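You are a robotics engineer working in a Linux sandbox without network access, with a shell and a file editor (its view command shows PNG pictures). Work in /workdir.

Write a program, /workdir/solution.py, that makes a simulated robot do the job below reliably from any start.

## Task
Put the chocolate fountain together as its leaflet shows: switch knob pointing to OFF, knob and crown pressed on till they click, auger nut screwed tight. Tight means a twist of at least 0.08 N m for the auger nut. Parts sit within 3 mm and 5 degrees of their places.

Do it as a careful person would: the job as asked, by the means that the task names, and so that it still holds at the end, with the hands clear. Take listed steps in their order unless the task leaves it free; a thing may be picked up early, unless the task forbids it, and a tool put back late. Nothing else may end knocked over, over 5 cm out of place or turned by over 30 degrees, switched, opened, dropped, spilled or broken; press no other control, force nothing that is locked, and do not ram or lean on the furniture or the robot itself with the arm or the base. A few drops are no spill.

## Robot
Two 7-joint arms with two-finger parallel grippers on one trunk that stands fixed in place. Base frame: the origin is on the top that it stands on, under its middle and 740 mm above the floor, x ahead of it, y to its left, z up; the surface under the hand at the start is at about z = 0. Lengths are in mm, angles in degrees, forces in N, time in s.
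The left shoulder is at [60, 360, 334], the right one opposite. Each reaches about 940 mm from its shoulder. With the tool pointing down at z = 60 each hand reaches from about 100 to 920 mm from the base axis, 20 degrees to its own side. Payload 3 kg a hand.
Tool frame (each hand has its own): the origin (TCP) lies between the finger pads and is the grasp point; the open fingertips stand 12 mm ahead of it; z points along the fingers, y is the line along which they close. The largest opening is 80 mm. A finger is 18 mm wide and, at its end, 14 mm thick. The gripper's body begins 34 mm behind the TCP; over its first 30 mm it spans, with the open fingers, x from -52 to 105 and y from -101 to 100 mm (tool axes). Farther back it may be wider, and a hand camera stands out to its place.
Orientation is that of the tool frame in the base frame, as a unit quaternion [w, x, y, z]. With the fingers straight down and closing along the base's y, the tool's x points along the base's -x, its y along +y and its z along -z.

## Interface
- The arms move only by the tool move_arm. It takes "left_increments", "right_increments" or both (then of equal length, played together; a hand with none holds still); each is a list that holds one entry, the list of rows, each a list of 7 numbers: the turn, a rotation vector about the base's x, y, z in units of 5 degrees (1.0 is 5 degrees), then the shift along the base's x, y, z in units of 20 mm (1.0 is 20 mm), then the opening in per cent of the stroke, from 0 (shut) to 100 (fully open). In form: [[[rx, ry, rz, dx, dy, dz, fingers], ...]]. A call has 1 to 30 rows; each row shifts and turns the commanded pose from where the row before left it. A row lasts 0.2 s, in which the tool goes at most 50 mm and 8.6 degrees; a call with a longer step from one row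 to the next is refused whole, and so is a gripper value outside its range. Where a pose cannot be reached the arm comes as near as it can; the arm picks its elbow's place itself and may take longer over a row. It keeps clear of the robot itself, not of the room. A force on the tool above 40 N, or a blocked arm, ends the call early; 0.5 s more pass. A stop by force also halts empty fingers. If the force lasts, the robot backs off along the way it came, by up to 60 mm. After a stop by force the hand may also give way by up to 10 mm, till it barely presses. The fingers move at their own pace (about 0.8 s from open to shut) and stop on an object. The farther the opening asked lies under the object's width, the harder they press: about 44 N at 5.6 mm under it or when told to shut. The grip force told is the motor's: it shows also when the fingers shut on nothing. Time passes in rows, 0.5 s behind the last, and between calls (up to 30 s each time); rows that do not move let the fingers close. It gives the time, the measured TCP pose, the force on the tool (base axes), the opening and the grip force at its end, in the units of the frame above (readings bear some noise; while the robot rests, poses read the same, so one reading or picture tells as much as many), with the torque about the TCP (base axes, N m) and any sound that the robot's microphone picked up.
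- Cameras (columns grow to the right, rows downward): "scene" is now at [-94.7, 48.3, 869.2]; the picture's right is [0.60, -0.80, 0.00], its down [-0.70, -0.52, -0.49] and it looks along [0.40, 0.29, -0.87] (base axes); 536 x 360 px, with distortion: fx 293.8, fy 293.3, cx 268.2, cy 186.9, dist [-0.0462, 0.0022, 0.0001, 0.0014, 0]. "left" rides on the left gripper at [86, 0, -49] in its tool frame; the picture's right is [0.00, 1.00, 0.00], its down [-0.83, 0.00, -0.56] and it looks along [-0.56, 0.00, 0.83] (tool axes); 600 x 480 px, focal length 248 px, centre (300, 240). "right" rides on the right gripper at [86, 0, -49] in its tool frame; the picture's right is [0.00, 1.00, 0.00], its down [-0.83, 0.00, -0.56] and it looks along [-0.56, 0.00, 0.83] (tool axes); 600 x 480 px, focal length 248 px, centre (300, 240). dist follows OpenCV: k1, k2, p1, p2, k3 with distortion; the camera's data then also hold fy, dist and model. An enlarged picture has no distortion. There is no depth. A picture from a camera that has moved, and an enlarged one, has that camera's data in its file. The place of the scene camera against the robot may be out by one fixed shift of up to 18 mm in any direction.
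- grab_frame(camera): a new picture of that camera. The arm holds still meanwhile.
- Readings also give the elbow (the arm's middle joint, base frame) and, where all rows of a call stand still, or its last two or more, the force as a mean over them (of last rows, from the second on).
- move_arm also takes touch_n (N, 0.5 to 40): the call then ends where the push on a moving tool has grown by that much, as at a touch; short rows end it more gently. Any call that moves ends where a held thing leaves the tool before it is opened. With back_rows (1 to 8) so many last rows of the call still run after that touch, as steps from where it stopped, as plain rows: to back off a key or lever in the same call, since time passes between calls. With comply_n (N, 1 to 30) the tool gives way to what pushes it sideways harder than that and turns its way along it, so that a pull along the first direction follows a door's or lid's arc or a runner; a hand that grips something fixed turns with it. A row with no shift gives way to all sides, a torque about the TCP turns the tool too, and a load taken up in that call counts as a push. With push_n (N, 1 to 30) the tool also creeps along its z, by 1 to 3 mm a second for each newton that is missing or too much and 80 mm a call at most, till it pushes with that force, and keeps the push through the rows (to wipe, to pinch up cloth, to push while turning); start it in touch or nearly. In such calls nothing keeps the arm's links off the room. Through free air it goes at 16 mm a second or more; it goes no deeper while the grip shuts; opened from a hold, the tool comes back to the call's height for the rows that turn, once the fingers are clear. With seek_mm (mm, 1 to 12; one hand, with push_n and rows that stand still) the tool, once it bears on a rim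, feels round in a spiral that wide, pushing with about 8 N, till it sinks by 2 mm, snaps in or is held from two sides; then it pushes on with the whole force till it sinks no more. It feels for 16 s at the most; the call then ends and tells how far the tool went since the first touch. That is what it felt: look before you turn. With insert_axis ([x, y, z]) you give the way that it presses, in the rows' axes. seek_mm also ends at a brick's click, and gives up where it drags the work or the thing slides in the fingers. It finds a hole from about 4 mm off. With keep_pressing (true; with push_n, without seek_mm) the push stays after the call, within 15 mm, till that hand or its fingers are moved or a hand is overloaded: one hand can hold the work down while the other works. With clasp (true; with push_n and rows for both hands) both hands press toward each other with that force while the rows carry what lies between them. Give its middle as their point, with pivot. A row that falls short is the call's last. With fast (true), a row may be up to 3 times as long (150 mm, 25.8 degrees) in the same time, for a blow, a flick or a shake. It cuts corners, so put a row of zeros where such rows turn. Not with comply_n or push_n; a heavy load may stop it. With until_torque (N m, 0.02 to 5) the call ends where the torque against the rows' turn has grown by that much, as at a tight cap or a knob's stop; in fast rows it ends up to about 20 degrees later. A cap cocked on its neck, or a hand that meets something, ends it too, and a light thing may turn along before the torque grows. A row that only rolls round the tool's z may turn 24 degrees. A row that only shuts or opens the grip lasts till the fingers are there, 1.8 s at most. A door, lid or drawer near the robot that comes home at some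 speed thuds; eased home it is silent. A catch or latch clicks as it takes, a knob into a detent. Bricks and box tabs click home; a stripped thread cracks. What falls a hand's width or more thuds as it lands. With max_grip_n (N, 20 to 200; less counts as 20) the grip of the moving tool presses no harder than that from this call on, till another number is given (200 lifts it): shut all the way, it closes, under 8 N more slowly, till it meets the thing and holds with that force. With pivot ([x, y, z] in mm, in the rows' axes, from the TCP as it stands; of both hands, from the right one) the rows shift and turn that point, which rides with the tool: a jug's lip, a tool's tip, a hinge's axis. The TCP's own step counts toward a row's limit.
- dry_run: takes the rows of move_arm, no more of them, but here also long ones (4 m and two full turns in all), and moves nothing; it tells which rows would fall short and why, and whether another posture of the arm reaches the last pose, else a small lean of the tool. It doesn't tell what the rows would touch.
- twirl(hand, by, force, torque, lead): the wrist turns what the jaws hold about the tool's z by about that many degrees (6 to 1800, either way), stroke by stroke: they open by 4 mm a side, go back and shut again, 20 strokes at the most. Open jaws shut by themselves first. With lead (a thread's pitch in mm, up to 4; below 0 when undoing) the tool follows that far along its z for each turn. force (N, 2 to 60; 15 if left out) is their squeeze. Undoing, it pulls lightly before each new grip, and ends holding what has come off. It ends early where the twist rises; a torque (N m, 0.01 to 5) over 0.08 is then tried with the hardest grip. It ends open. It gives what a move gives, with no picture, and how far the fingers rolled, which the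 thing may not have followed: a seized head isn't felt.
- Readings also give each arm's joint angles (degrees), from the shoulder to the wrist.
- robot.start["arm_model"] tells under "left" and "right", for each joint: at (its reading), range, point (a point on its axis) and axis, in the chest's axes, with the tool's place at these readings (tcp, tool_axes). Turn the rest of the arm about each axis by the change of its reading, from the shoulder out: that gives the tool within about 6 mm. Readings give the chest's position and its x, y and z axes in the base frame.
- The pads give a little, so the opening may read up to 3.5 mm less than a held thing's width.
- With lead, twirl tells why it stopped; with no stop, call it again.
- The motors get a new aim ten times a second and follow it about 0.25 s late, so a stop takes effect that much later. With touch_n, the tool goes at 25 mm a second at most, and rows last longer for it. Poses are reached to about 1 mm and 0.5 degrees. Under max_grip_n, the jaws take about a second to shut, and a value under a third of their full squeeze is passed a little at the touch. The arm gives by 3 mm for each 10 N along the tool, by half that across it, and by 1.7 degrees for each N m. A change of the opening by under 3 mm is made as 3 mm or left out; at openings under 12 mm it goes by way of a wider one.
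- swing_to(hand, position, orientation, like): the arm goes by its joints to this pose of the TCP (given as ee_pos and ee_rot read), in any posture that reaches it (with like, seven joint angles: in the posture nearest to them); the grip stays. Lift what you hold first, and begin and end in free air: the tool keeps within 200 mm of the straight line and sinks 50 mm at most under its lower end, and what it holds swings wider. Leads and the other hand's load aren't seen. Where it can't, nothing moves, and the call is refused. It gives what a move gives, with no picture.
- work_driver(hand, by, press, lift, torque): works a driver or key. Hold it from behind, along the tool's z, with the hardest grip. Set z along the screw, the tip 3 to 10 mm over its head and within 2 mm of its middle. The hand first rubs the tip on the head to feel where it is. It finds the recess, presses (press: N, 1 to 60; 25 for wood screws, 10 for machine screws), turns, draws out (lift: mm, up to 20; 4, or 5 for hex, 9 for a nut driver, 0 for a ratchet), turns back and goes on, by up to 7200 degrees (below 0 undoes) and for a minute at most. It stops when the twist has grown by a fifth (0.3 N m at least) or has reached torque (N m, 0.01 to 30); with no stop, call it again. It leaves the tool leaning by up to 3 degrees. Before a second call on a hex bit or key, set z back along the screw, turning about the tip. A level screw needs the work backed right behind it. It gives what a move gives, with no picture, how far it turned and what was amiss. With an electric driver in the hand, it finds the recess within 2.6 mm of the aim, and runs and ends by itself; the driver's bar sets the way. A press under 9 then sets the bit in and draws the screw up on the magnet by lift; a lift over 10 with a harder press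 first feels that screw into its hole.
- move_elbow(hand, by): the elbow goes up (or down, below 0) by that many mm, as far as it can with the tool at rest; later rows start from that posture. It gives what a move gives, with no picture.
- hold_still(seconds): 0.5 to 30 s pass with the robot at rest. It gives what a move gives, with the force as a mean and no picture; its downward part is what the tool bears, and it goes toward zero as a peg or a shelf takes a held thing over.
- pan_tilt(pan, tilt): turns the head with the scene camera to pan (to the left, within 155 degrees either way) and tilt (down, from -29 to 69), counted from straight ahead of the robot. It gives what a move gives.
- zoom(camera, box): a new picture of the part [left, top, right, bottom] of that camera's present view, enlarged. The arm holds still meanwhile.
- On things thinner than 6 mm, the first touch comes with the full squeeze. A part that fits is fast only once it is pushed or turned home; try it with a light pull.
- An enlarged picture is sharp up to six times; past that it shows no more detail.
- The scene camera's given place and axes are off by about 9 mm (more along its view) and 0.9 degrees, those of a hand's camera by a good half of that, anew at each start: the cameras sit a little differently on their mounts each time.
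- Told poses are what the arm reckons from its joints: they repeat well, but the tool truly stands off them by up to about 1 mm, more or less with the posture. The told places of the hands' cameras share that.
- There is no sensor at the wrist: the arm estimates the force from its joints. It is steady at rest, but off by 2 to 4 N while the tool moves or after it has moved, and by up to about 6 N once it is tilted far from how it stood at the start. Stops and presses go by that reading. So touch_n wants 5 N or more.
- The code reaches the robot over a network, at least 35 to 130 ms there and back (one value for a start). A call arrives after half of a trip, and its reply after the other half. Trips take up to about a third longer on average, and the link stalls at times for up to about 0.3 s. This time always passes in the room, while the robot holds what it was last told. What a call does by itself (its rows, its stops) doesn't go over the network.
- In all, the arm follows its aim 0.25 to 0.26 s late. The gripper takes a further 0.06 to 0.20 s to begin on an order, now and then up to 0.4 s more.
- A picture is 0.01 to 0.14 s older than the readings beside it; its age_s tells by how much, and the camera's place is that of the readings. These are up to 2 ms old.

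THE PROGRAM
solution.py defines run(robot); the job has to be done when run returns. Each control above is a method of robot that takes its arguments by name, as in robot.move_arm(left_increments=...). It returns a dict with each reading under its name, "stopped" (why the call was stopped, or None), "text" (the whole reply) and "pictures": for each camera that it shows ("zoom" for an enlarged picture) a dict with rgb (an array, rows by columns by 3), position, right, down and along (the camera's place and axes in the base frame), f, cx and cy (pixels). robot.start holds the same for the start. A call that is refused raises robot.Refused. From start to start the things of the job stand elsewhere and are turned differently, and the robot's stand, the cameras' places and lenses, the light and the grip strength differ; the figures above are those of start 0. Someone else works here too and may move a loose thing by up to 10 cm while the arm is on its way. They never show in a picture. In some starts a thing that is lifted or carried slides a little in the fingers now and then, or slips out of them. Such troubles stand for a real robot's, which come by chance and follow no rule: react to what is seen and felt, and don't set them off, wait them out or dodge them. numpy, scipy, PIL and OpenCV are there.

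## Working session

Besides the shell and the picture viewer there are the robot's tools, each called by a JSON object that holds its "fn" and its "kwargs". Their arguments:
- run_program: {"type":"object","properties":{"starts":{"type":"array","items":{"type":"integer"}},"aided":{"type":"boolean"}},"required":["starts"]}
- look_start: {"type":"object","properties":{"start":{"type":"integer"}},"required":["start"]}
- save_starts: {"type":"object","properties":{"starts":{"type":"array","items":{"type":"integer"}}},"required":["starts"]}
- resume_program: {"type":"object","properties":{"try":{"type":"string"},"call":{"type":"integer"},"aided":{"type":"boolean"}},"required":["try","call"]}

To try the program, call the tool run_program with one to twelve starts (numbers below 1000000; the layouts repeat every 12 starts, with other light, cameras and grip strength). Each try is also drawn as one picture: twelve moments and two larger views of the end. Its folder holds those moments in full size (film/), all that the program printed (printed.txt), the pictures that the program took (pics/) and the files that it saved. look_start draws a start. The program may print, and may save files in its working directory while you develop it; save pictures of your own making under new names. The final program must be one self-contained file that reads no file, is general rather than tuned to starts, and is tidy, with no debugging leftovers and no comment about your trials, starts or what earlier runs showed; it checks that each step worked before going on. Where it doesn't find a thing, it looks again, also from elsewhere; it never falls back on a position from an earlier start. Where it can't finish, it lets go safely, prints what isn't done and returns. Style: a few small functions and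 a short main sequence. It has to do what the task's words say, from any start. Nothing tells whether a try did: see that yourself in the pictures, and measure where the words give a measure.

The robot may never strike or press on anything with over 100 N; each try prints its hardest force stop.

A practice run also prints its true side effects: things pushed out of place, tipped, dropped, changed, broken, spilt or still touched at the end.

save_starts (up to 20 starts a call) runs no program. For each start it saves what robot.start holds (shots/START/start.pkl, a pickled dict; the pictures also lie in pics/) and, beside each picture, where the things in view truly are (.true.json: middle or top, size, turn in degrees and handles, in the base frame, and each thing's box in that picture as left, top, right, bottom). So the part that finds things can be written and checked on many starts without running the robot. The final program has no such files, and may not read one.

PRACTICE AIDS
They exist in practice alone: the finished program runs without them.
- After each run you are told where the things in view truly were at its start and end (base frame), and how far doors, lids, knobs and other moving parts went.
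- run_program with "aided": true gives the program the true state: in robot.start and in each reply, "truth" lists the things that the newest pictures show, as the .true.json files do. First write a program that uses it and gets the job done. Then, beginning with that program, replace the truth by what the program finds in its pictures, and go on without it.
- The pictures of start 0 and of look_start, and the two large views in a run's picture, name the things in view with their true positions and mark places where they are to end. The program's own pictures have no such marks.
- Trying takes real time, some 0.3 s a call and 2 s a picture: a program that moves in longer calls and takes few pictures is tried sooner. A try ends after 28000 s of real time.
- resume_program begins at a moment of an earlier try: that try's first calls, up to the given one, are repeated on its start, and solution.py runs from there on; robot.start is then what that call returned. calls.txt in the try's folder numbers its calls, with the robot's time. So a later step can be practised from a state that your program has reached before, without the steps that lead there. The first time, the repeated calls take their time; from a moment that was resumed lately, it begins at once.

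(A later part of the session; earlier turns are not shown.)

View /workdir/runs/075_start3143/film.png

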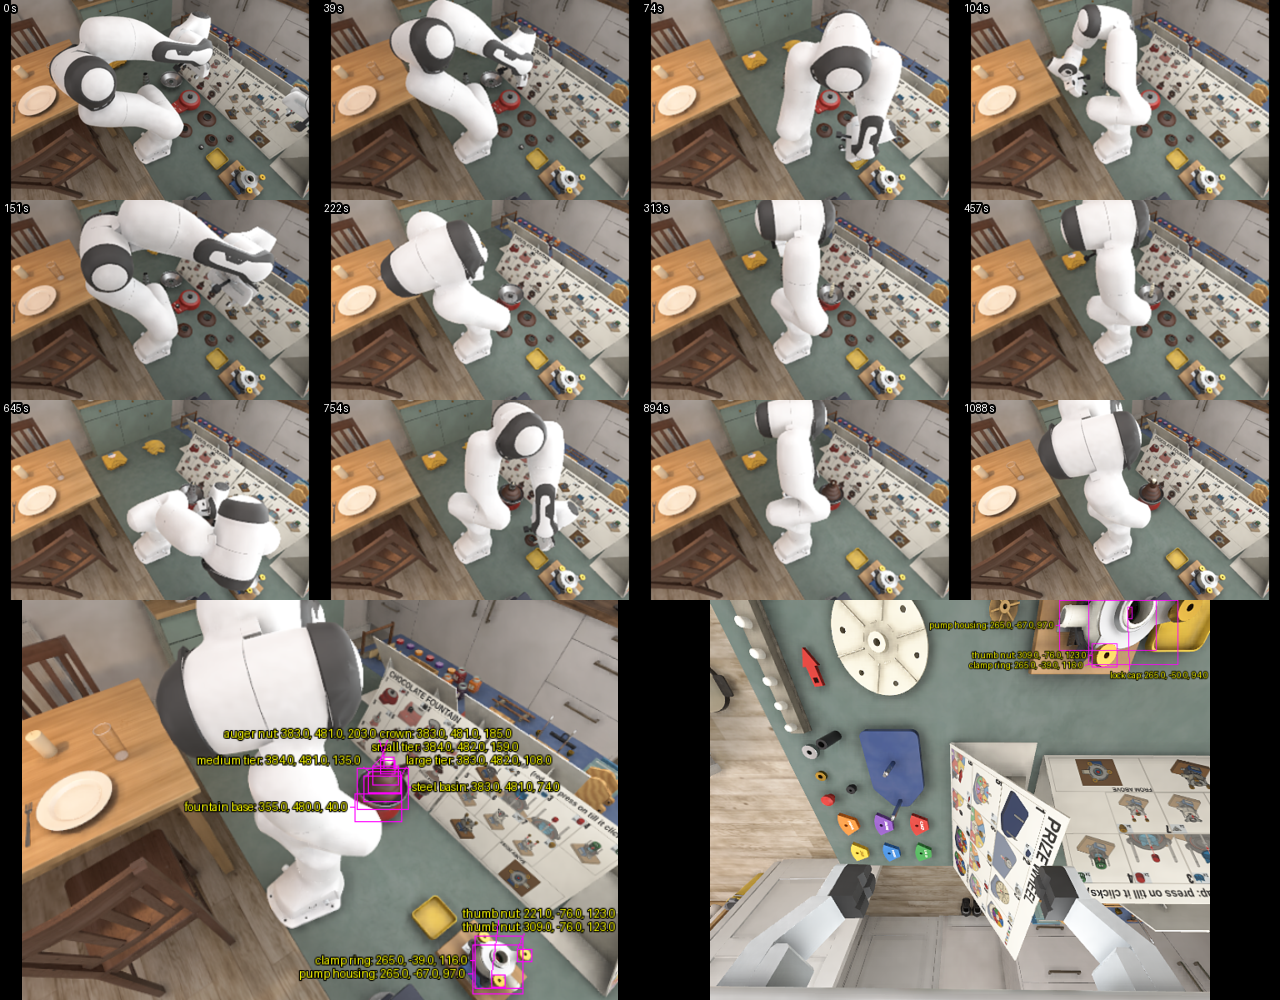

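```bash
cd /workdir && ls runs/075_start3143 && cat dev/src/2_parts.py 2>/dev/null || cat src/2_parts.py
```

```text
calls.txt
film
film.png
pics
printed.txt
solution.py
# ---------------------------------------------------------------- the parts
# A part's frame has its origin in the middle of its underside, with z up.

def polar(radius, angle):
    return radius * np.cos(np.radians(angle)), radius * np.sin(np.radians(angle))


def curve(points):
    """An edge along these points. An edge is a function of the eye's place: points and tangents."""
    points = np.array(points, float)
    tangents = np.diff(points, axis=0)
    return lambda eye: ((points[1:] + points[:-1]) / 2, tangents / norm(tangents, axis=1, keepdims=True))


def line(start, end, count=8):
    return curve(np.linspace(start, end, count + 1))


def circle(radius, z, at=(0, 0)):
    count = int(12 + 1.5 * radius)
    x, y = polar(radius / np.cos(np.pi / count), np.linspace(0, 360, count + 1))
    return curve(np.c_[x + at[0], y + at[1], np.full_like(x, z)])


def square(half, z):
    corners = [(half, half, z), (-half, half, z), (-half, -half, z), (half, -half, z)]
    return [line(corners[k - 1], corners[k], 5) for k in range(4)]


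def skyline(radius, z):
    """The far half of a circle: the outline of a rounded top."""
    def edge(eye):
        points, tangents = circle(radius, z)(eye)
        far = points[:, :2] @ eye[:2] < 0
        return points[far], tangents[far]
    return edge


def flanks(radius, low, high, at=(0, 0)):
    """The two outlines of an upright cylinder."""
    def edge(eye):
        away = eye[:2] - at
        half = np.arccos(min(1., radius / norm(away)))
        angles = np.degrees(np.arctan2(away[1], away[0]) + np.array([-half, half]))
        heights = np.linspace(low, high, int(3 + (high - low) / 2.5) if half > 0.9 else 0)
        points = np.array([[*np.add(at, polar(radius, a)), z] for a in angles for z in heights]).reshape(-1, 3)
        return points, np.tile([0., 0., 1.], (len(points), 1))
    return edge


def solid(low, high, outer, inner=0., at=(0, 0)):
    """An upright tube; a pair of radii (at the foot, at the top) makes it conical."""
    return [*at, low, high, *np.broadcast_to(outer, 2), *np.broadcast_to(inner, 2)]


@dataclass
class Handle:
    """A place to grip from any side: across an upright axis or, at a radius from it, across a canted wall."""
    z: float
    width: float
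    radius: float = 0
    cant: float = 0
    at: tuple = (0, 0)
    under: float = 0        # how far round from the part's top the hand has to come

    def holds(self, headings, leans):
        """The tool's poses, in the part's frame, with the fingers on it."""
        return np.array([shift(*self.at) @ turn(z=heading) @ shift(0, self.radius, self.z) @ turn(x=self.cant)
                         @ pointing_down(0, lean) @ turn(z=roll) @ shift(z=-3)
                         for heading, lean, roll in product(headings, leans, (0, 180) if self.radius else (0,))
                         if abs(lean) >= self.under])


@dataclass(eq=False)
class Part:
    name: str
    radius: float
    height: float
    edges: list             # what is fitted to pictures
    solids: list            # what hides edges and is in the hand's way
    skin: tuple = ()        # radius and height of a ring on it, and its tint there against the table's
    rough: list = ()        # further edges that show from afar
    marks: list = ()        # edges that tell how it is turned
    period: float = 0       # it fits again after this turn; 0 if it fits at any turn
    grip_z: float = 0       # height of the TCP when it is gripped
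    width: float = 0        # its width there
    lean: float = 19        # how far the hand may lean when it mounts it
    handles: list = ()      # where it can be gripped once it has fallen
    steady: float = 0       # from this tilt it still rights itself
    onto: 'Part' = None     # what it is fed onto
    seat: tuple = ()        # its place in the base's frame
    travel: float = 0       # how far above its seat it is still free
    snug: float = 0         # how much of that way it has to be pressed or screwed

    @property
    def size(self):
        return max(self.radius, self.height / 2)

    @cached_property
    def tubes(self):
        """Its solids as straight tubes, a cone in steps: x, y, bottom, top, outer and inner radius."""
        tubes = []
        for x, y, low, high, *radii in self.solids:
            levels = np.linspace([low, *radii[::2]], [high, *radii[1::2]], 2 + int(abs(radii[0] - radii[1]) / 8))
            tubes += [[x, y, a[0], b[0], max(a[1], b[1]), min(a[2], b[2])] for a, b in zip(levels, levels[1:])]
        return np.float32(tubes).T

    @cached_property
    def rims(self):
        """Points round the foot and the top of each of its solids."""
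        return np.array([(x + dx, y + dy, z) for x, y, low, high, *radii in self.solids
                         for z, radius in zip((low, high), radii)
                         for dx, dy in zip(*polar(radius, np.arange(0, 360, 30)))])

    def distances(self, pose, points):
        """How far these points are from each of its tubes."""
        x, y, z = np.moveaxis(np.float32(apply(inv(pose), points)), -1, 0)[..., None]
        at_x, at_y, low, high, outer, inner = self.tubes
        radius = np.hypot(x - at_x, y - at_y)
        return np.hypot(radius - radius.clip(inner, outer), z - z.clip(low, high))


def resting(part, pose):
    """This pose, raised or lowered till the part touches the table."""
    return shift(z=-apply(pose, part.rims)[:, 2].min()) @ pose


def gaps_to(scene, points):
    """How far each of these points is from the parts of a scene."""
    return np.min([part.distances(pose, points).min(-1) for part, pose in scene.items()], 0)


def tier(name, bore, skirt, height, seat_z):
    collar, inside = bore + 3.3, np.sqrt(bore ** 2 - 9 ** 2)
    handles = [Handle(height - 2, 2 * collar), Handle(8.5, skirt - inside, (skirt + inside) / 2),
               Handle(4.5, 4, skirt - 7.5, -130)]        # the collar, from the bore to the rim, and the skirt's wall
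    return Part(name, skirt, height,
                [circle(bore, height), skyline(bore + 2.9, height - 0.1), skyline(bore, height - 13.35),
                 circle(skirt, 0), flanks(collar, height - 8, height - 1.5)],
                [solid(height - 13.3, height - 0.3, collar, bore),
                 solid(0, height - 10, (skirt, collar), (skirt - 3, bore + 1))],
                (0.77 * skirt, 7, -0.45, 0.39, 0.26), grip_z=height + 3.5, width=2 * collar, handles=handles, steady=30,
                onto=TOWER, seat=(0, 0, seat_z), travel=201 - seat_z)


PINS = [polar(36, angle) for angle in (60, 180, 300)]
FLIGHT = np.array([(*polar(12.1, 30 * k), 16.7 + 1.45 * k) for k in range(61)])     # the corners of the auger's screw

BASE = Part('base', 75, 80,
            [circle(50, 52), flanks(15.9, 54, 63), circle(15.9, 52), skyline(15.85, 64)],
            [solid(0, 52, (75, 64)), solid(52, 64, 16), solid(0, 26, 44, at=(88, 0))],
            (58, 50, -0.07, 0.88, 0.42),
            marks=[line((75, side * 44, 26), (115, side * 41, 26)) for side in (-1, 1)]
            + [line((130, -25, 26), (130, 25, 26))], period=360, grip_z=67, width=32, seat=(0, 0, 0))
DRIVE = Part('drive', 3, 16, square(1.95, 16) + square(3, 14.2), [solid(0, 14, 2.9)], seat=(0, 0, 64))
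SHAFT = Part('switch shaft', 3, 11, [circle(2.25, 11), flanks(3, 3, 9.5)], [solid(0, 11, (3, 2.2))], seat=(102, 0, 26))
KNOB = Part('switch knob', 14, 17,
            [skyline(13.15, 16.2), circle(13.7, 0), flanks(13.85, 1, 10)], [solid(0, 16, (13.7, 13))],
            (10, 17, -0.5, 0.08, -0.02),
            marks=[line((-2.1, side * 4.1, 17.5), (12.3, 0, 17.5), 16) for side in (-1, 1)]
            + [line((-2.1, -4, 17.5), (-2.1, 4, 17.5))], period=360,
            grip_z=17, width=28, lean=31, handles=[Handle(9, 28)], steady=35,
            onto=SHAFT, seat=(102, 0, 26), travel=12, snug=2)
BASIN = Part('basin', 80, 44,
             [circle(16.45, 12), circle(47.1, 3), flanks(20, 4, 10)],
             [solid(0, 12, 20, 16.4), solid(0, 3, 47, 16.4), solid(2, 34, (48, 80), (46, 77.5)),
              solid(34, 44, 80, 77.5)] + [solid(3, 14, (3, 2), at=pin) for pin in PINS],
             rough=[circle(78, 44)],
             marks=[edge for pin in PINS for edge in (circle(2.05, 14, pin), flanks(3, 4, 12, pin))], period=120,
             grip_z=16.5, width=40, lean=8, handles=[Handle(13.5, 40), Handle(37, 3, 79)], steady=20,
             onto=BASE, seat=(0, 0, 52), travel=29)
STAND = Part('drying stand', 28, 24, [circle(27, 12), circle(28, 0)], [solid(0, 12, 28), solid(12, 24, 3)],
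             (22, 12, 0.19, 0.29, 0.42))
AUGER = Part('auger', 12, 134,
             [flanks(5, 107, 124), circle(4.3, 125), circle(2, 134), flanks(3, 126, 132), flanks(9.5, 1, 13),
              circle(9.5, 0)],
             [solid(0, 16, 9.5), solid(18, 86, 10.5), solid(16, 124.5, 5), solid(125, 134, (3, 2))],
             marks=[curve(FLIGHT), curve(FLIGHT[:49] - [0, 0, 1.5]), line(FLIGHT[60], (5.5, 0, 104), 16)]
             + [line(FLIGHT[k], FLIGHT[k + 1], 8) for k in range(48, 60)], period=90,
             grip_z=121, width=10, steady=3,
             handles=[Handle(116, 10), Handle(55, 24), Handle(85, 24), Handle(8, 19), Handle(130, 6)],
             onto=DRIVE, seat=(0, 0, 66), travel=15)
TOWER = Part('tower', 42.5, 130,
             [circle(13.35, 130), skyline(15.5, 129.8), flanks(16, 104, 128), flanks(19.5, 80, 100), flanks(23, 56, 76),
              flanks(26.5, 24, 52)],
             [solid(102, 130, 16, 13.5), solid(78, 102, 19.5, 13.5), solid(54, 78, 23, 13.5),
              solid(20, 54, 26.5, 13.5)] + [solid(0, 12, 6.5, 3.4, pin) for pin in PINS],
             rough=[circle(16, 130), circle(19, 102), circle(22.5, 78), circle(26, 54)],
             marks=[edge for pin in PINS for edge in (circle(3.35, 12, pin), circle(6.4, 11.7, pin))], period=120,
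             grip_z=118, width=32, steady=12,
             handles=[Handle(116, 32), Handle(90, 39), Handle(66, 46), Handle(40, 53)]
             + [Handle(6, 13, at=pin) for pin in PINS],
             onto=BASIN, seat=(0, 0, 55), travel=146)
LARGE = tier('large tier', 23.45, 60, 26, 95)
MEDIUM = tier('medium tier', 19.95, 49, 25, 122)
SMALL = tier('small tier', 16.45, 38, 24, 147)
CROWN = Part('crown', 20.5, 18,
             [circle(17.45, 18), circle(5.9, 13.5), flanks(20.5, 13, 17), skyline(20.4, 17.8), circle(19.5, 0.3)],
             [solid(0, 17.8, (19.5, 20.3), 17.5), solid(8, 11, 18, 13.5), solid(8, 13.5, 8.7, 5.9)],
             (19, 18, -0.35, 0.25, 0.13), grip_z=17, width=41, handles=[Handle(10, 41)], steady=35,
             onto=TOWER, seat=(0, 0, 176), travel=25, snug=2)
NUT = Part('auger nut', 12, 23,
           [skyline(11.25, 22.6), flanks(11.85, 14, 21), circle(11.8, 12.5), flanks(8, 1, 8), circle(8, 0)],
           [solid(0, 12, 8), solid(12.5, 22.4, (11.8, 11))],
           (6, 23, 0.67, 0.12, 0.08), grip_z=24, width=24, lean=0, steady=18,
           handles=[Handle(-2, 16, under=120), Handle(17, 24)],
           onto=AUGER, seat=(0, 0, 191), travel=10, snug=6)
FIXED = [BASE, DRIVE, SHAFT]
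TIERS = [LARGE, MEDIUM, SMALL]
STEPS = [KNOB, BASIN, AUGER, TOWER, *TIERS, CROWN, NUT]
```

```bash
cd /workdir && (cat dev/src/5_job.py 2>/dev/null || cat src/5_job.py) | head -330
```

```text
# ---------------------------------------------------------------- finding the parts

PARKING = {'left': shift(200, 780, 350) @ pointing_down(60), 'right': shift(400, -260, 400) @ pointing_down(0)}
LOOKOUTS = [shift(325, y, 325) @ pointing_down(0, -20) for y in (270, 480, 720)]
SLIDES = [5, 1.5, 7, 4, 14, 8], [6, 2, 13, 6, 14, 25]      # how far a part may slide in the fingers: a little, a lot
SPOTS = np.array(list(product(np.arange(-20, 490, 4.), np.arange(50, 1000, 4.), [0.])))


class Cell:
    """The robot, where the parts are known to be, and which of them are mounted."""

    def __init__(self, robot):
        self.robot, self.rng = robot, np.random.default_rng(0)
        self.left, self.right = Arm(robot, 'left'), Arm(robot, 'right')
        self.where, self.mounted, self.fastened = {}, list(FIXED), set()
        self.views, self.before = [], []        # the latest survey, and the first one of this step
        self.misses = []                        # the tool's poses in the grasps of this step that failed

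    def room(self, ignore=()):
        """For each of the SPOTS, how far it is from the leaflets and the known parts."""
        return np.min([LEAFLETS[0] - SPOTS[:, 0]]
                      + [norm(SPOTS[:, :2] - apply(pose, np.array([[x, y, 0]]))[:, :2], axis=1) - outer
                         for part, pose in self.where.items() if part not in ignore
                         for x, y, _, _, outer, *_ in part.solids], 0)

    def place_base(self, pose):
        self.where.update({part: pose @ shift(*part.seat) for part in FIXED})

    def seat(self, part):
        """Where a part belongs."""
        below = self.where[part.onto] if part.onto in self.mounted else self.where[BASE] @ shift(*part.seat)
        return upright(below, part.seat[2])

    def threaded(self, part):
        """Whether a loose part is somewhere on the way down to its seat."""
        return part.onto is not None and norm((self.where[part] - self.seat(part))[:2, 3]) < 15

    def lowered(self, part):
        """Whether a loose part is on its seat, or so near it that it may be pressed, screwed or tapped home."""
        rise = self.where[part][2, 3] - part.seat[2]
        return self.threaded(part) and abs(rise) < (25 if part in TIERS else part.snug + 2.5)

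    def others(self, part):
        return {other: pose for other, pose in self.where.items() if other is not part}

    def scene(self, arm):
        """Everything that may hide an edge from this arm's camera."""
        return {**self.where, arm.part: arm.pose @ arm.held} if arm.part else self.where


def park(cell, arm):
    if norm((arm.pose - PARKING[arm.side])[:3, 3]) > 5:
        reach(cell, arm, [[PARKING[arm.side]]])


def overlook(cell, arm, point, heading):
    """Bring the hand to a point or above it, as upright as it can, heading that far from straight outward."""
    outward = shift(*point) @ turn(z=np.degrees(np.arctan2(*(point - arm.points[0])[1::-1])))
    ways = list(product((0, 40, 80, 130), (0, 12, 24, 36, 48), (0, -30, 30, -60, 60)))
    chains = [[outward @ shift(z=z) @ turn(y=lean) @ pointing_down(heading + angle)] for z, lean, angle in ways]
    reach(cell, arm, chains, bias=np.abs(ways) @ [2, 3, 2])


def locate(cell, part, z=0.):
    """Find a standing part in the survey pictures; None if they do not show it."""
    spots = SPOTS[cell.room() > 0.6 * part.radius] + [0, 0, z]
    scores = scan(cell.views, part, spots)
    merit = [0.3, 0.7] @ np.sort(scores, 0)[-2:]
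    best = merit.argmax()
    if merit[best] < 0.45:
        return None
    return fit([cell.views[scores[:, best].argmax()]], part, shift(*spots[best]), [4, 4, 0, 0, 0, 180],
               [2, 2, 0, 0, 0], cell.where)[0]


def take_stock(cell):
    """Note where the survey shows the parts whose places are not known."""
    for part in (BASIN, LARGE, MEDIUM, SMALL, TOWER, STAND, CROWN, NUT, KNOB):
        if part not in cell.where and (pose := locate(cell, part)) is not None:
            cell.where[part] = pose
    if AUGER not in cell.where and STAND in cell.where:
        cell.where[AUGER] = cell.where[STAND] @ shift(z=12)


def survey(cell, spread=0.):
    """Look over the table and note what stands on it; `spread` varies the places to look from."""
    arm, views = cell.left, {}
    for index in (0, 1, 2) if arm.pose[1, 3] < 480 else (2, 1, 0):
        aside = shift(*spread * cell.rng.uniform([0, -70, 0], [60, 70, 70]))
        reach(cell, arm, [[aside @ LOOKOUTS[index] @ turn(z=spread * cell.rng.uniform(-25, 25))]])
        views[index] = look(arm)
    known, cell.where, cell.views = cell.where, {}, [views[index] for index in range(3)]
    shown = BASIN if BASIN in cell.mounted else BASE
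    pose = locate(cell, shown, shown.seat[2])
    if pose is None or shown in known and norm((pose - known[shown])[:2, 3]) < 15:
        cell.where = {part: known[part] for part in cell.mounted if part in known}
    elif shown is BASE:
        cell.where = {part: pose @ shift(*part.seat) for part in cell.mounted}
    else:
        cell.where = {part: shift(*(pose - known[BASIN])[:2, 3]) @ known[part] for part in cell.mounted}
    take_stock(cell)


def newcomers(cell, part):
    """The places where the survey shows the most change since the step began."""
    points = np.concatenate([SPOTS + [0, 0, z] for z in range(12, 230, 8)])
    votes = []
    for old, new in zip(cell.before, cell.views):
        change = norm(np.array([new.tints - old.tints, new.tints]) * [0.35, 1.2, 1.2], axis=3).min(0).clip(0, 0.25)
        change = cv2.GaussianBlur(cv2.erode(change, np.ones((3, 3))), (0, 0), 0.35 * part.size)
        pixels = new.project(points)
        votes.append(sample(change, pixels[:, None])[:, 0] * new.inside(pixels))
    merit = [0.1, 0.6, 0.3] @ np.sort(votes, 0) * (1 - points[:, 2] / 600)
    for _ in range(5):
        best = points[merit.argmax()]
        yield best
        merit[norm(points - best, axis=1) < 1.5 * part.size + 25] = 0


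def rummage(cell, arm, part, hints):
    """Look closely, at these poses and wherever something has changed, for a part that may lie any way up."""
    middle, best, needed = shift(z=part.height / 2), None, 0.62
    for point in [*((pose @ middle)[:3, 3] for pose in hints if pose is not None), *newcomers(cell, part)]:
        views = []
        for heading in -90, 90:
            with suppress(OutOfReach):
                overlook(cell, arm, point + [0, 0, 40 + 2 * part.size], heading)
                views.append(look(arm, part, shift(*point) @ inv(middle), part.size))
        if views:
            pose, share = any_way_up(views, part, point, cell.others(part))
            if share > needed:
                best, needed = pose, share
            if share > 0.72:
                break
    cell.where.pop(part, None)
    if best is not None:
        cell.where[part] = upright(best, best[2, 3]) if tilt_of(best) < max(3, 90 / part.size) else best
        take_stock(cell)


def find(cell, arm, part):
    """Survey the table for a part; after a mishap, or if it does not show, search on."""
    last = cell.where.get(part)
    arm.fingers(80)
    survey(cell)
    if cell.before and part is not BASE:
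        rummage(cell, arm, part, [last, cell.where.get(part)])
    cell.before = cell.before or cell.views
    for _ in range(2):
        if part not in cell.where:
            survey(cell, 1)
    if part not in cell.where:
        raise Stuck(f'the {part.name} is not to be seen')


def examine(cell, arm, part, ranges, leeway=(2, 2, 1, 0, 0)):
    """Measure a part's pose in an enlarged picture."""
    view = look(arm, part, cell.where[part], max(ranges[:3]) + 2)
    pose, share = fit([view], part, cell.where[part], ranges, leeway, cell.scene(arm))
    if share < 0.6:
        raise Stuck(f'the {part.name} is not where it was expected')
    cell.where[part] = pose
    return view


def calibrate(cell, arm):
    """Find how the camera truly sits on the hand: seen from all sides, the base must come out at one place."""
    start, sightings = cell.where[BASE][:3, 3].copy(), []
    for height, heading in (110, -90), (110, 90), (230, 90), (230, -90):
        overlook(cell, arm, start + [0, 0, height], heading)
        view = examine(cell, arm, BASE, [25, 25, 20, 0, 0, 15], (9, 9, 9, 0, 0))
        sightings.append((view.told, inv(view.camera) @ cell.where[BASE]))

    def scatter(values):
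        places = [(told @ nudges(values[:6]) @ local)[:3, 3] - [*values[6:], 0] for told, local in sightings]
        return np.r_[np.ravel(places), values[:3] / 60, values[3:6] / 3]

    result = least_squares(scatter, [0] * 6 + [*start[:2]])
    if np.abs(result.fun).max() > 2:
        raise Stuck('the base moved while the camera was being calibrated')
    arm.correction = nudges(result.x[:6])
    mean = np.mean([told @ arm.correction @ local for told, local in sightings], 0)
    cell.place_base(shift(*result.x[6:]) @ turn(z=yaw_of(mean)))


# ---------------------------------------------------------------- handling

@dataclass
class Grips:
    holds: np.ndarray       # poses of the tool in the part's frame
    costs: np.ndarray
    width: float            # of the part between the fingers


def approach(part, pose, grip):
    """The tool clear of the part, above it if it stands and else drawn back, and the tool at this grip."""
    tool = pose @ grip
    if tilt_of(pose) < 5 and tilt_of(grip) > 120:
        return [shift(z=part.height - part.grip_z + 37) @ tool, tool]
    return [tool @ shift(z=-45), tool]


def lowest(cell, part, held):
    """The tool's pose with the part on its seat, or as near to it as the auger's tip lets the palm come."""
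    tool = cell.seat(part) @ inv(held)
    if AUGER in cell.mounted:
        tool[2, 3] = max(tool[2, 3], cell.where[AUGER][2, 3] + AUGER.height + 2 - PALM)
    return tool


def feeds(cell, part, held):
    """For each way that the part fits: the tool drawn aside to see the seat, above the seat, and on it."""
    chains = []
    for angle in np.arange(0, 360, part.period or 30):
        above = shift(z=part.travel + 12) @ cell.seat(part) @ turn(z=angle) @ inv(held)
        aside = shift(*-(part.radius + 12) * (part is not BASIN) * above[:2, 0], 25) @ above
        chains.append([aside, above, shift(z=3) @ lowest(cell, part, held @ turn(z=-angle))])
    return chains


def beneath(cell, part):
    return [other for other in cell.mounted if other.seat[:2] == part.seat[:2]]


def ring(part, lean):
    """Grips from all round a standing part, in its frame, with the hand leaning that far from its axis."""
    return [shift(z=part.grip_z) @ pointing_down(heading, -lean) @ shift(z=-lean / 11)
            for heading in range(0, 360, 60 if part is BASIN else 6 if lean > 40 else 15)]


def mounting_grips(cell, arm, part):
    """The grips by which the arm can mount a part, and what each costs."""
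    holds, costs = [], []
    for lean in (lean for lean in (0, 8, 19, 31) if lean <= part.lean):
        grips = ring(part, lean)
        groups = [feeds(cell, part, inv(grip)) for grip in (grips if part.period else grips[:1])]
        holds += grips
        costs += [*np.full(len(grips), 1.5 * lean) + 2 * least_costs(cell, arm, groups, [part, *beneath(cell, part)])]
    return Grips(np.array(holds)[np.isfinite(costs)], np.array(costs)[np.isfinite(costs)], part.width)


def moving_grips(part):
    """The grips by which a standing part may be moved."""
    leans = (0, 8) if part is BASIN else (0, 8, 19, 31, 41, 48, 55)
    holds, costs = zip(*((grip, 1.5 * lean) for lean in leans for grip in ring(part, lean)))
    return Grips(np.array(holds), np.array(costs), part.width)


def rescuing_grips(part, pose, handle, shy=0.):
    """The grips from above on one handle of a part that lies anyhow; best those by which it can be stood up.

    Where there is little room, the fingers may stop `shy` of their full depth.
    """
    uphill = np.degrees(np.arctan2(pose[2, 1], pose[2, 0]))
    tools = pose @ handle.holds(uphill + np.arange(0, 360, 18), np.arange(-180, 180, 7.5))
    tools = tools[tools[:, 2, 2] < -0.3] @ shift(z=-shy)
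    tips = np.array(list(product((-9, 9), (-handle.width / 2 - 20, handle.width / 2 + 20), [12])))
    lifts = np.maximum(0, 2 - apply(tools, tips)[..., 2].min(1))
    tools[:, 2, 3] += lifts
    holds, hand = inv(pose) @ tools, np.r_[HAND, finger_balls(handle.width + 12)]
    balls = apply(holds, hand[:, :3])
    free = (part.distances(np.eye(4), balls).min(2) > hand[:, 3]).all(1) & (lifts < 8)
    heights = np.dstack([balls[..., 2], norm(balls[..., :2], axis=2)]) @ polar(1, part.steady) - hand[:, 3]
    stands = heights[:, :len(HAND)].min(1) > 10
    costs = 1.5 * np.degrees(np.arccos(-holds[:, 2, 2].clip(-1, 1))) + 150 * ~stands + 5 * lifts
    return Grips(holds[free], costs[free], handle.width)


def level_grips(part, pose):
    """Grips with level jaws from all sides: good enough to move a small part, however it comes to sit in them."""
    x, y, z = (pose @ shift(z=part.height / 2))[:3, 3]
    ways = np.array(list(product(range(0, 360, 10), range(-50, 51, 10))))
    tools = [shift(x, y, max(z, 13)) @ pointing_down(*way) @ shift(z=-3) for way in ways]
    return Grips(inv(pose) @ tools, np.abs(ways[:, 1]), np.hypot(2 * part.radius, part.height) - 4)


def misgivings(cell, tools):
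    """What each of these poses of the tool costs for being like a grasp that failed."""
    likeness = [(norm((tools - miss)[:, :3, 3], axis=1) < 25) * (tools[:, :3, 1] @ miss[:3, 1]) ** 4
                * (tools[:, :3, 2] @ miss[:3, 2]) ** 4 for miss in cell.misses]
    return 300 * np.sum(likeness, 0)


def hover(cell, arm, part, grips, lift=None):
    """Bring the open hand over a part and, if it stands, look closely; returns the grip that the hand is set for."""
    arm.fingers(grips.width + 12)
    z = cell.where[part][2, 3]
    for turned in (15,) if part is BASE else (180, 15) if part.period else (0,):
        chains = [approach(part, cell.where[part], grip) for grip in grips.holds]
        if lift is not None:
            chains = [[clear, tool, lift @ tool] for clear, tool in chains]
        costs = grips.costs + misgivings(cell, cell.where[part] @ grips.holds)
        grip = grips.holds[reach(cell, arm, chains, [part], costs)]
        if tilt_of(cell.where[part]) > 1 or arm is cell.right:      # its camera is not calibrated
            break
        examine(cell, arm, part, [10, 10, 0, 0, 0, turned])
        cell.where[part][2, 3] = z
    return grip


def grasp(cell, arm, part, grips, lift=None):
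    """Grip a part in the best of these ways that leave room for the lift; failing that, draw the hand back."""
    grip = hover(cell, arm, part, grips, lift)
    clear, tool = approach(part, cell.where[part], grip)
    arm.move(clear)
    if arm.move(tool, speed=25, touch_n=7)['stopped']:
        arm.move(arm.aim @ shift(z=-1), speed=10)
    if norm(difference(arm.pose, tool)[0]) < 6:
        arm.fingers(0)
    if not 0.8 < arm.gap < grips.width + 7:
        arm.fingers(grips.width + 12)
        arm.move(clear, speed=40)
        cell.misses.append(tool)
        raise Stuck(f'the fingers did not get hold of the {part.name}')
    arm.part, arm.held, arm.clicked = part, inv(arm.aim) @ cell.where[part], False


def way_out(cell, part):
    """The shift that lifts a part free: straight up if that way is clear, and so high that a fallen one can swing."""
    pose = cell.where[part]
    if cell.threaded(part):
        return shift(z=part.seat[2] + part.travel + 20 - pose[2, 3])
    rise = part.height - part.grip_z + 37 + 1.5 * part.radius * (tilt_of(pose) > 30)
    if BASIN in cell.mounted and norm((pose - cell.where[BASIN])[:2, 3]) < BASIN.radius + part.radius:
        rise = max(rise, BASIN.seat[2] + BASIN.height + 15 + (resting(part, pose) - pose)[2, 3])
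    ways = [(*polar(slant * rise, angle), rise) for slant in (0, 0.3, 0.6) for angle in range(0, 360, 45)]
    swept = apply(pose, part.rims) + np.linspace(np.multiply(ways, 0.1), ways, 12)[:, :, None]
    return shift(*ways[gaps_to(cell.others(part), swept).min(2).clip(0, 4).sum(0).argmax()])
```

```bash
cd /workdir && ls; ls dev | head -80; (cat dev/src/5_job.py 2>/dev/null || cat src/5_job.py) | sed -n '330,760p'
```

```text
dev
pics
runs
shots
solution.py
src
start0
v
base.py
bench.py
bench2.py
bench3.py
bench4.py
build.sh
cases.pkl
ck.txt
dbg.py
dims.py
dims2.py
e1.py
e2.py
e3.py
e4.py
e5.py
e6.py
ed.py
final_zooms.png
g1.py
g2.py
geo.py
kin.py
log.sh
mock.py
mont.py
off.py
pinch.pkl
pool.pkl
prog.py
rec.py
rec.sh
ref.pkl
refit.py
resume.txt
s194.png
s201.png
s58.png
sheet.py
show.py
solution_069.py
solution_075.py
src_040
src_041
src_042
src_048
src_049
src_052
src_058
src_061
src_066
src_074
src_075
src_swing_backup
t1.py
t10.py
t11.py
t12.py
t13.py
t14.py
t15.py
t2.py
t20.py
t21.py
t22.py
t23.py
t24.py
t25.py
t26.py
t27.py
t28.py
t3.py
t30.py
t31.py
t32.py
t33.py
t34.py
t35.py
t36.py
t37.py
    return shift(*ways[gaps_to(cell.others(part), swept).min(2).clip(0, 4).sum(0).argmax()])


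def pick(cell, arm, part, grips):
    """Grip a part and lift it free."""
    lift = way_out(cell, part)
    grasp(cell, arm, part, grips, lift)
    del cell.where[part]
    arm.move(*[lift @ arm.aim] * 2, speed=max(40, lift[2, 3] / 2))


def pick_anyhow(cell, arm, part):
    """Pick a part up by the first of its handles that the hand can get at; tells whether there was one."""
    pose = cell.where[part]
    choices = [moving_grips(part)] if tilt_of(pose) < 30 else []
    choices += [rescuing_grips(part, pose, handle, shy) for shy in (0, 4) for handle in part.handles]
    choices += [level_grips(part, pose)] if part in (KNOB, CROWN, NUT) else []
    for grips in choices:
        with suppress(OutOfReach):
            pick(cell, arm, part, grips)
            break
    if arm.part and tilt_of(pose) > 30:
        with suppress(Stuck):
            check_hold(arm)
    return arm.part is part


def swings(arm):
    """The ways that the held part may have swung round: about the pads, and flat onto a wall between them."""
    walls = [handle for handle in arm.part.handles if handle.radius and abs(handle.width - arm.gap) < 8]
    helds = inv(walls[0].holds([0], [0])) if walls else [arm.held]
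    helds = [turn(y=angle) @ held for held in helds for angle in range(-180, 180, 20)]
    return [held for held in helds if apply(held, arm.part.rims)[:, 2].min() > -PALM - 15]


def check_hold(arm):
    """Measure how the part sits in the fingers."""
    def measured(held, ranges):
        return fit([view], part, view.tool @ held, ranges, [2, 1, 2, 1, 3], {}, inv(held))

    part = arm.part
    view = look(arm, part, arm.pose @ arm.held, 8)
    near, far = (measured(arm.held, ranges) for ranges in SLIDES)
    pose, share = far if far[1] > near[1] + 0.04 else near
    if share < 0.66:
        view = look(arm)
        pose, share = max((measured(held, [8, 5, 10, 18, 14, 10]) for held in swings(arm)),
                          key=lambda found: found[1] * min(40, len(view.outline(part, found[0], part.edges, {})[0])))
    if share < 0.66:
        raise Stuck(f'the {part.name} is not to be seen in the fingers')
    arm.held = inv(view.tool) @ pose


def release(cell, arm):
    """Open the fingers and draw them up."""
    part, arm.part = arm.part, None
    cell.where[part] = arm.pose @ arm.held
    arm.fingers(min(80, arm.gap + 13))
    arm.move(approach(part, arm.aim @ arm.held, inv(arm.held))[0], speed=50)


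def free_spots(cell, arm, part):
    """Some bare places on the table with room for the part and the hand, the handiest first."""
    bare = np.min([view.off_tint(SPOTS, part.radius + 8, 0, 0, 0, 0).max(1) for view in cell.views], 0) < 0.3
    room = np.minimum(cell.room(), SPOTS[:, 1] - NEIGHBOUR[0] - 100) - part.radius
    own, builder = (norm(SPOTS[:, :2] - each.points[0, :2], axis=1) for each in (arm, cell.left))
    merit = np.minimum(room, 50) - 0.1 * np.abs(builder - 420) - 0.3 * np.maximum(0, 320 - builder)
    merit -= 0.5 * np.maximum(0, SPOTS[:, 0] - BRINK)
    spots, open_ = [], bare & (room > 10) & (builder > 150 + part.radius) & (own < 820)
    while open_.any() and len(spots) < 12:
        spots.append(SPOTS[open_][merit[open_].argmax()])
        open_ &= norm(SPOTS - spots[-1], axis=1) > 45
    return spots


def set_down(cell, arm, tilts):
    """Put the held part on a free spot where it can be gripped well, at the first of these tilts that will do."""
    part, grip, lying = arm.part, inv(arm.held), tilts[0] > 45
    places = [shift(*spot) @ turn(z=angle) for spot in free_spots(cell, arm, part) for angle in range(0, 360, 30)]
    axis = np.cross(grip[:3, 2], [0, 0, -1])
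    tipped = [resting(part, turn(*tilt * axis / (norm(axis) + 1e-9))) for tilt in tilts]
    rest = tipped[0] if lying else np.eye(4)
    later = rescuing_grips(part, rest, part.handles[0]) if lying else mounting_grips(cell, cell.left, part)
    some = np.argsort(later.costs)[::len(later.costs) // 25 + 1]
    groups = [[[tool] for tool in place @ rest @ later.holds[some]] for place in places]
    costs = least_costs(cell, cell.left, groups, [part], np.tile(later.costs[some], len(places))).clip(0, 800)
    costs = np.repeat(costs.reshape(-1, 12).min(1), 12) if part.period < 360 and not lying else costs
    poses = [shift(z=3) @ place @ pose for pose in tipped for place in places]
    chains = [[shift(z=40) @ pose @ grip, *approach(part, pose, grip)[::-1]] for pose in poses]
    costs = np.add.outer(20 * np.array(tilts), costs + np.arange(len(places)) / 2)
    index = reach(cell, arm, chains, bias=costs.ravel())
    if not arm.move(shift(z=9) @ chains[index][1], speed=25, touch_n=8)['stopped']:
        arm.move(shift(z=-6) @ chains[index][1], speed=8, touch_n=6)
    release(cell, arm)
    cell.where[part] = shift(z=-3) @ poses[index]


def hand_over(cell, giver, taker):
    """Turn the held part's top toward the other hand and let that take it."""
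    part, grips = giver.part, moving_grips(giver.part)
    stages = [shift(x, y, 350) @ turn(z=heading) @ turn(y=tilt)
              for x, y, heading, tilt in product((320, 420), (0, 100), (-120, -90, -60), (60, 75, 90, 105))]
    costs = least_costs(cell, taker, [[[tool] for tool in stage @ ring(part, 8)[::2]] for stage in stages])
    tools = np.array([stage @ turn(z=angle) @ inv(giver.held) for stage in stages for angle in range(0, 360, 20)])
    chains = [[tool, tool @ shift(z=-60)] for tool in tools]
    reach(cell, giver, chains, bias=np.repeat(2 * costs, 18) + 80 * tools[:, 2, 2])
    check_hold(giver)
    cell.where[part] = giver.pose @ giver.held
    try:
        grasp(cell, taker, part, grips)
    finally:
        del cell.where[part]
    giver.part = None
    giver.fingers(giver.gap + 10)
    giver.move(giver.aim @ shift(z=-60), speed=40)
    park(cell, giver)
    check_hold(taker)


def stand(cell, arm):
    """Stand the held part on the table, as upright as the hand can get it, so that it rights itself."""
    tilts = tilt_of(turn(x=180) @ arm.held) - np.array([90, 75, 63, 58, 54, 48, 40, 25, 20])
    set_down(cell, arm, [0, *tilts[(tilts > 0) & (tilts < arm.part.steady)]])


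def lay_down(cell, arm):
    """Lower the held part onto a free spot till it touches, however it hangs in the fingers."""
    tools = [shift(*spot[:2], 14) @ pointing_down(heading)
             for spot in free_spots(cell, arm, arm.part) for heading in range(0, 360, 30)]
    chains = [[shift(z=2 * arm.part.size + 20) @ tool] for tool in tools]
    index = reach(cell, arm, chains, bias=np.arange(len(tools)) / 2)
    arm.move(tools[index], speed=25, touch_n=6)
    release(cell, arm)


def empty_hands(cell):
    """Put down what is held: standing if that can be done, else on its side, by way of the other hand, or anyhow."""
    left, right = cell.left, cell.right
    if left.part:
        with suppress(OutOfReach):
            stand(cell, left)
    if left.part in (AUGER, TOWER) or left.part is NUT and tilt_of(left.held) > 70:     # no room for a second hand
        with suppress(OutOfReach):
            set_down(cell, left, [90, 100])
    if left.part:
        with suppress(Stuck):
            hand_over(cell, left, right)
    if right.part:
        with suppress(OutOfReach):
            stand(cell, right)
    if right.part:
        lay_down(cell, right)
    park(cell, right)
    if left.part:
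        lay_down(cell, left)


def fetch(cell, arm, part):
    """Get a part into the hand; one that cannot be gripped fit for mounting is first put down in a better way."""
    grips = mounting_grips(cell, arm, part)
    for _ in range(5):
        with suppress(OutOfReach):
            return pick(cell, arm, part, grips)
        if not pick_anyhow(cell, arm, part):
            park(cell, arm)
            if not pick_anyhow(cell, cell.right, part):
                break
        empty_hands(cell)
        if part not in cell.where or tilt_of(cell.where[part]) > 1:
            find(cell, arm, part)
    raise OutOfReach(f'the hand cannot get a good grip on the {part.name}')


def make_room(cell, arm):
    """Lift the base a little and set it outward if it stands too near the arm for an upright hand."""
    start = cell.where[BASE][:3, 3]
    reach_out = norm(SPOTS[:, :2] - arm.points[0, :2], axis=1)
    if norm(start[:2] - arm.points[0, :2]) > 315:
        return
    crowding = 5 * np.maximum(0, 335 - reach_out) + 3 * np.maximum(0, 95 - cell.room(FIXED))
    outward = shift(*SPOTS[np.argmin(norm(SPOTS - start, axis=1) + crowding)] - start)
    grips = moving_grips(BASE)
    grips.costs += least_costs(cell, arm, [[[outward @ tool]] for tool in cell.where[BASE] @ grips.holds], FIXED)
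    grasp(cell, arm, BASE, grips)
    arm.move(*[shift(z=7), shift(z=7) @ outward, outward] @ arm.aim, speed=25)
    release(cell, arm)
    calibrate(cell, arm)


def hemmed_in(cell, arm, part):
    """Whether the fountain, once built up to this part, would leave the hand no good way to it."""
    toward = (cell.where[part] - cell.where[BASE])[:2, 3]
    margin, future = shift(*10 * toward / norm(toward)), copy(cell)
    future.where = cell.where | {other: margin @ cell.seat(other) for other in STEPS[:STEPS.index(part)]}
    arm.fingers(part.width + 12)
    return not plan(future, arm, [approach(part, cell.where[part], grip) for grip in moving_grips(part).holds], [part])


def move_aside(cell, arm, part):
    """Stand a part on a free spot."""
    empty_hands(cell)
    find(cell, arm, part)
    fetch(cell, arm, part)
    empty_hands(cell)


# ---------------------------------------------------------------- mounting

def align(arm, pose):
    """Go to a pose, and correct it till the readings put the held part's foot where it should be."""
    for _ in range(4):
        arm.move(pose, pose, speed=30)
        if norm(((arm.pose - pose) @ arm.held)[:2, 3]) < 0.45:
            break


def lower(cell, arm, goal):
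    """Go gently down to this pose, feeling for the way in if something is met; tells whether the part went on."""
    def way_left():
        return (arm.pose - lowest(cell, arm.part, arm.held))[2, 3] - arm.part.snug

    def went_on():
        return arm.clicked or way_left() < 3

    arm.move(shift(z=-2) @ goal, speed=14, touch_n=12)
    if not went_on():
        with suppress(Stuck):
            check_hold(arm)         # it may only have slid in the fingers
    if not went_on():
        arm.move(arm.aim, arm.aim, push_n=9, seek_mm=2, insert_axis=[0, 0, -1])
        arm.aim = arm.pose
        arm.move(shift(z=min(0, 1 - way_left())) @ arm.aim, speed=14, touch_n=12)
    return went_on()


def lift_off(arm, z):
    """Raise the hand straight to this height; the nut is turned back first, as its thread may have caught."""
    free = arm.aim @ arm.held @ turn(z=45 * (arm.part is NUT)) @ inv(arm.held)
    arm.move(free, shift(z=z - free[2, 3]) @ free, speed=30)


def feed(cell, arm):
    """Line the held part up with its seat and lower it till it is free no more; tells whether it went on."""
    part = arm.part
    check_hold(arm)
    index = reach(cell, arm, feeds(cell, part, arm.held), beneath(cell, part))
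    if part is not BASIN:       # which hides its seat
        examine(cell, arm, part.onto, [6, 6, 0, 0, 0, 15 * (part is TOWER)], (2, 2, part.onto.radius > 20, 0, 0))
    arm.move(*[feeds(cell, part, arm.held)[index][1]] * 2, speed=60)
    check_hold(arm)
    if part is NUT and (tilt_of(turn(x=180) @ arm.held) > 3 or norm(arm.held[:2, 3]) > 2.5):
        raise Stuck('the auger nut is askew in the fingers')
    _, above, goal = feeds(cell, part, arm.held)[index]
    align(arm, shift(z=-9) @ above)
    if not (went_on := lower(cell, arm, shift(z=part.snug) @ goal)):
        lift_off(arm, above[2, 3])
    return went_on


def press(arm):
    """Push the held part down till it clicks; tells whether it did."""
    start, rest = arm.aim, arm.force[2]
    while not arm.clicked and arm.force[2] - rest < 33 and arm.aim[2, 3] > start[2, 3] - 20:
        arm.move(shift(z=-1.2) @ arm.aim, speed=6)
    arm.move(shift(z=max(0, arm.force[2] - rest) / 3.3) @ arm.aim, speed=10)
    return arm.clicked


def screw(arm):
    """Turn the held nut down; tells whether it became tight."""
    arm.move(shift(z=-5) @ arm.aim, speed=4, touch_n=5)
    for _ in range(6):
        reply = arm.read(arm.robot.twirl(hand=arm.side, by=1800, force=20, torque=0.13, lead=1))
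        arm.aim = arm.pose
        if reply['stopped']:
            return 'twist' in reply['stopped']
    return False


def point(cell, arm):
    """Turn the held knob on its shaft till it points to OFF, which is away from the basin."""
    knob = arm.aim @ arm.held
    arm.move(knob @ turn(z=-yaw_of(inv(cell.seat(KNOB)) @ knob)) @ inv(arm.held), speed=15)


def fasten(cell, arm):
    """Press or screw the held part home if it needs that, and let go of it."""
    part = arm.part
    if part.snug and part not in cell.fastened and (screw if part is NUT else press)(arm):
        cell.fastened.add(part)
    if part is KNOB:
        point(cell, arm)
    release(cell, arm)
    if part.snug and part not in cell.fastened:
        raise Stuck(f'the {part.name} is not fast')


def tap(cell, arm, part):
    """Free a tier that has jammed on the tower by a touch on the high side of its skirt."""
    high = np.degrees(np.arctan2(*-cell.where[part][1::-1, 2]))
    rise = cell.where[part][2, 3] - part.seat[2] + 0.8 * part.radius * np.sin(np.radians(tilt_of(cell.where[part])))
    ways = list(product(range(-60, 61, 20), (15, 30, 45), (0, 90, 180, 270)))
    ends = [shift(*cell.seat(part)[:3, 3]) @ turn(z=high + angle) @ shift(0.8 * part.radius, 0, 10) @ turn(y=lean)
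            @ pointing_down(heading) @ shift(z=-15) for angle, lean, heading in ways]
    arm.fingers(0)
    index = reach(cell, arm, [[shift(z=rise + 20) @ end, end] for end in ends], [part], np.abs(ways) @ [2, 0, 0])
    start = arm.aim
    arm.move(ends[index], speed=15, touch_n=7)
    arm.move(start, speed=40)


def seated(cell, arm, part):
    """See whether the part sits on its seat."""
    seat = cell.seat(part)
    cell.where[part] = seat @ turn(z=yaw_of(cell.where[part]) - yaw_of(seat))
    ranges = [4, 4, 25, 12, 12, 0] if part in TIERS else [3, 3, 6, 0, 0, 10]
    examine(cell, arm, part, ranges, (2, 2, 3, 0, 0) if part in cell.fastened else (2, 2, 3, 1, 1))
    offset, spin = difference(seat, cell.where[part])
    return norm(offset) < 2.7 and tilt_of(cell.where[part]) < 3 and (part is not KNOB or abs(spin[2]) < 4)


def verify(cell, arm, part):
    """Note the part as mounted once it is seen on its seat, if need be from other sides."""
    for heading in (None, 90, -90, 60, -60):
        if heading:
            arm.fingers(80)
            overlook(cell, arm, cell.seat(part)[:3, 3] + [0, 0, part.height + part.travel], heading)
        with suppress(Stuck):
            if seated(cell, arm, part):
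                cell.where[part] = upright(cell.where[part], part.seat[2])
                return cell.mounted.append(part)
            if part in TIERS and heading:
                tap(cell, arm, part)
    raise Stuck(f'the {part.name} does not sit right')


def install(cell, arm, part):
    """Mount a part, going on from wherever it is; what is on its seat already is never pulled off."""
    empty_hands(cell)
    if part in cell.fastened:
        cell.where[part] = cell.seat(part)
    else:
        find(cell, arm, part)
    if not cell.lowered(part):
        if part is BASIN and norm((cell.where[BASIN] - cell.where[BASE])[:2, 3]) > 140:     # it does not cover the base
            hover(cell, arm, BASE, moving_grips(BASE))
            cell.place_base(cell.where[BASE])
        fetch(cell, arm, part)
        if not any(feed(cell, arm) for _ in range(3)):
            raise Stuck(f'the {part.name} does not go on')
    elif part.snug:
        grasp(cell, arm, part, mounting_grips(cell, arm, part))
    if arm.part:
        fasten(cell, arm)
    verify(cell, arm, part)


def prepare(cell, arm, part):
    find(cell, arm, part)
    calibrate(cell, arm)
    make_room(cell, arm)


def persist(cell, step, part):
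    """Do a step; after a mishap, get the hand clear and try again."""
    arm, cell.before, cell.misses = cell.left, [], []
    for tries_left in reversed(range(6)):
        try:
            return step(cell, arm, part)
        except (Stuck, cell.robot.Refused) as trouble:
            print(f'Trouble: {trouble}.')
            if not tries_left:
                raise
        if not arm.part:
            arm.fingers(max(arm.opening, min(80, arm.gap + 13)))
        arm.move(shift(z=30) @ arm.aim, speed=50)


def keep_in_reach(cell):
    """Before the basin is on, move aside the parts that it would hem in."""
    for part in STEPS[2:]:
        if BASIN not in cell.mounted and part in cell.where and hemmed_in(cell, cell.left, part):
            with suppress(Stuck):
                persist(cell, move_aside, part)


def withdraw(cell):
    """Put down whatever is still held and get the hands clear."""
    for arm in cell.right, cell.left:
        with suppress(Stuck, cell.robot.Refused):
            if arm.part:
                lay_down(cell, arm)
            park(cell, arm)


def run(robot):
    cell = Cell(robot)
    try:
        park(cell, cell.right)
        persist(cell, prepare, BASE)
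        for part in STEPS:
            keep_in_reach(cell)
            persist(cell, install, part)
    except (Stuck, robot.Refused):
        print('Not done:', ', '.join(part.name for part in STEPS if part not in cell.mounted))
    withdraw(cell)
```

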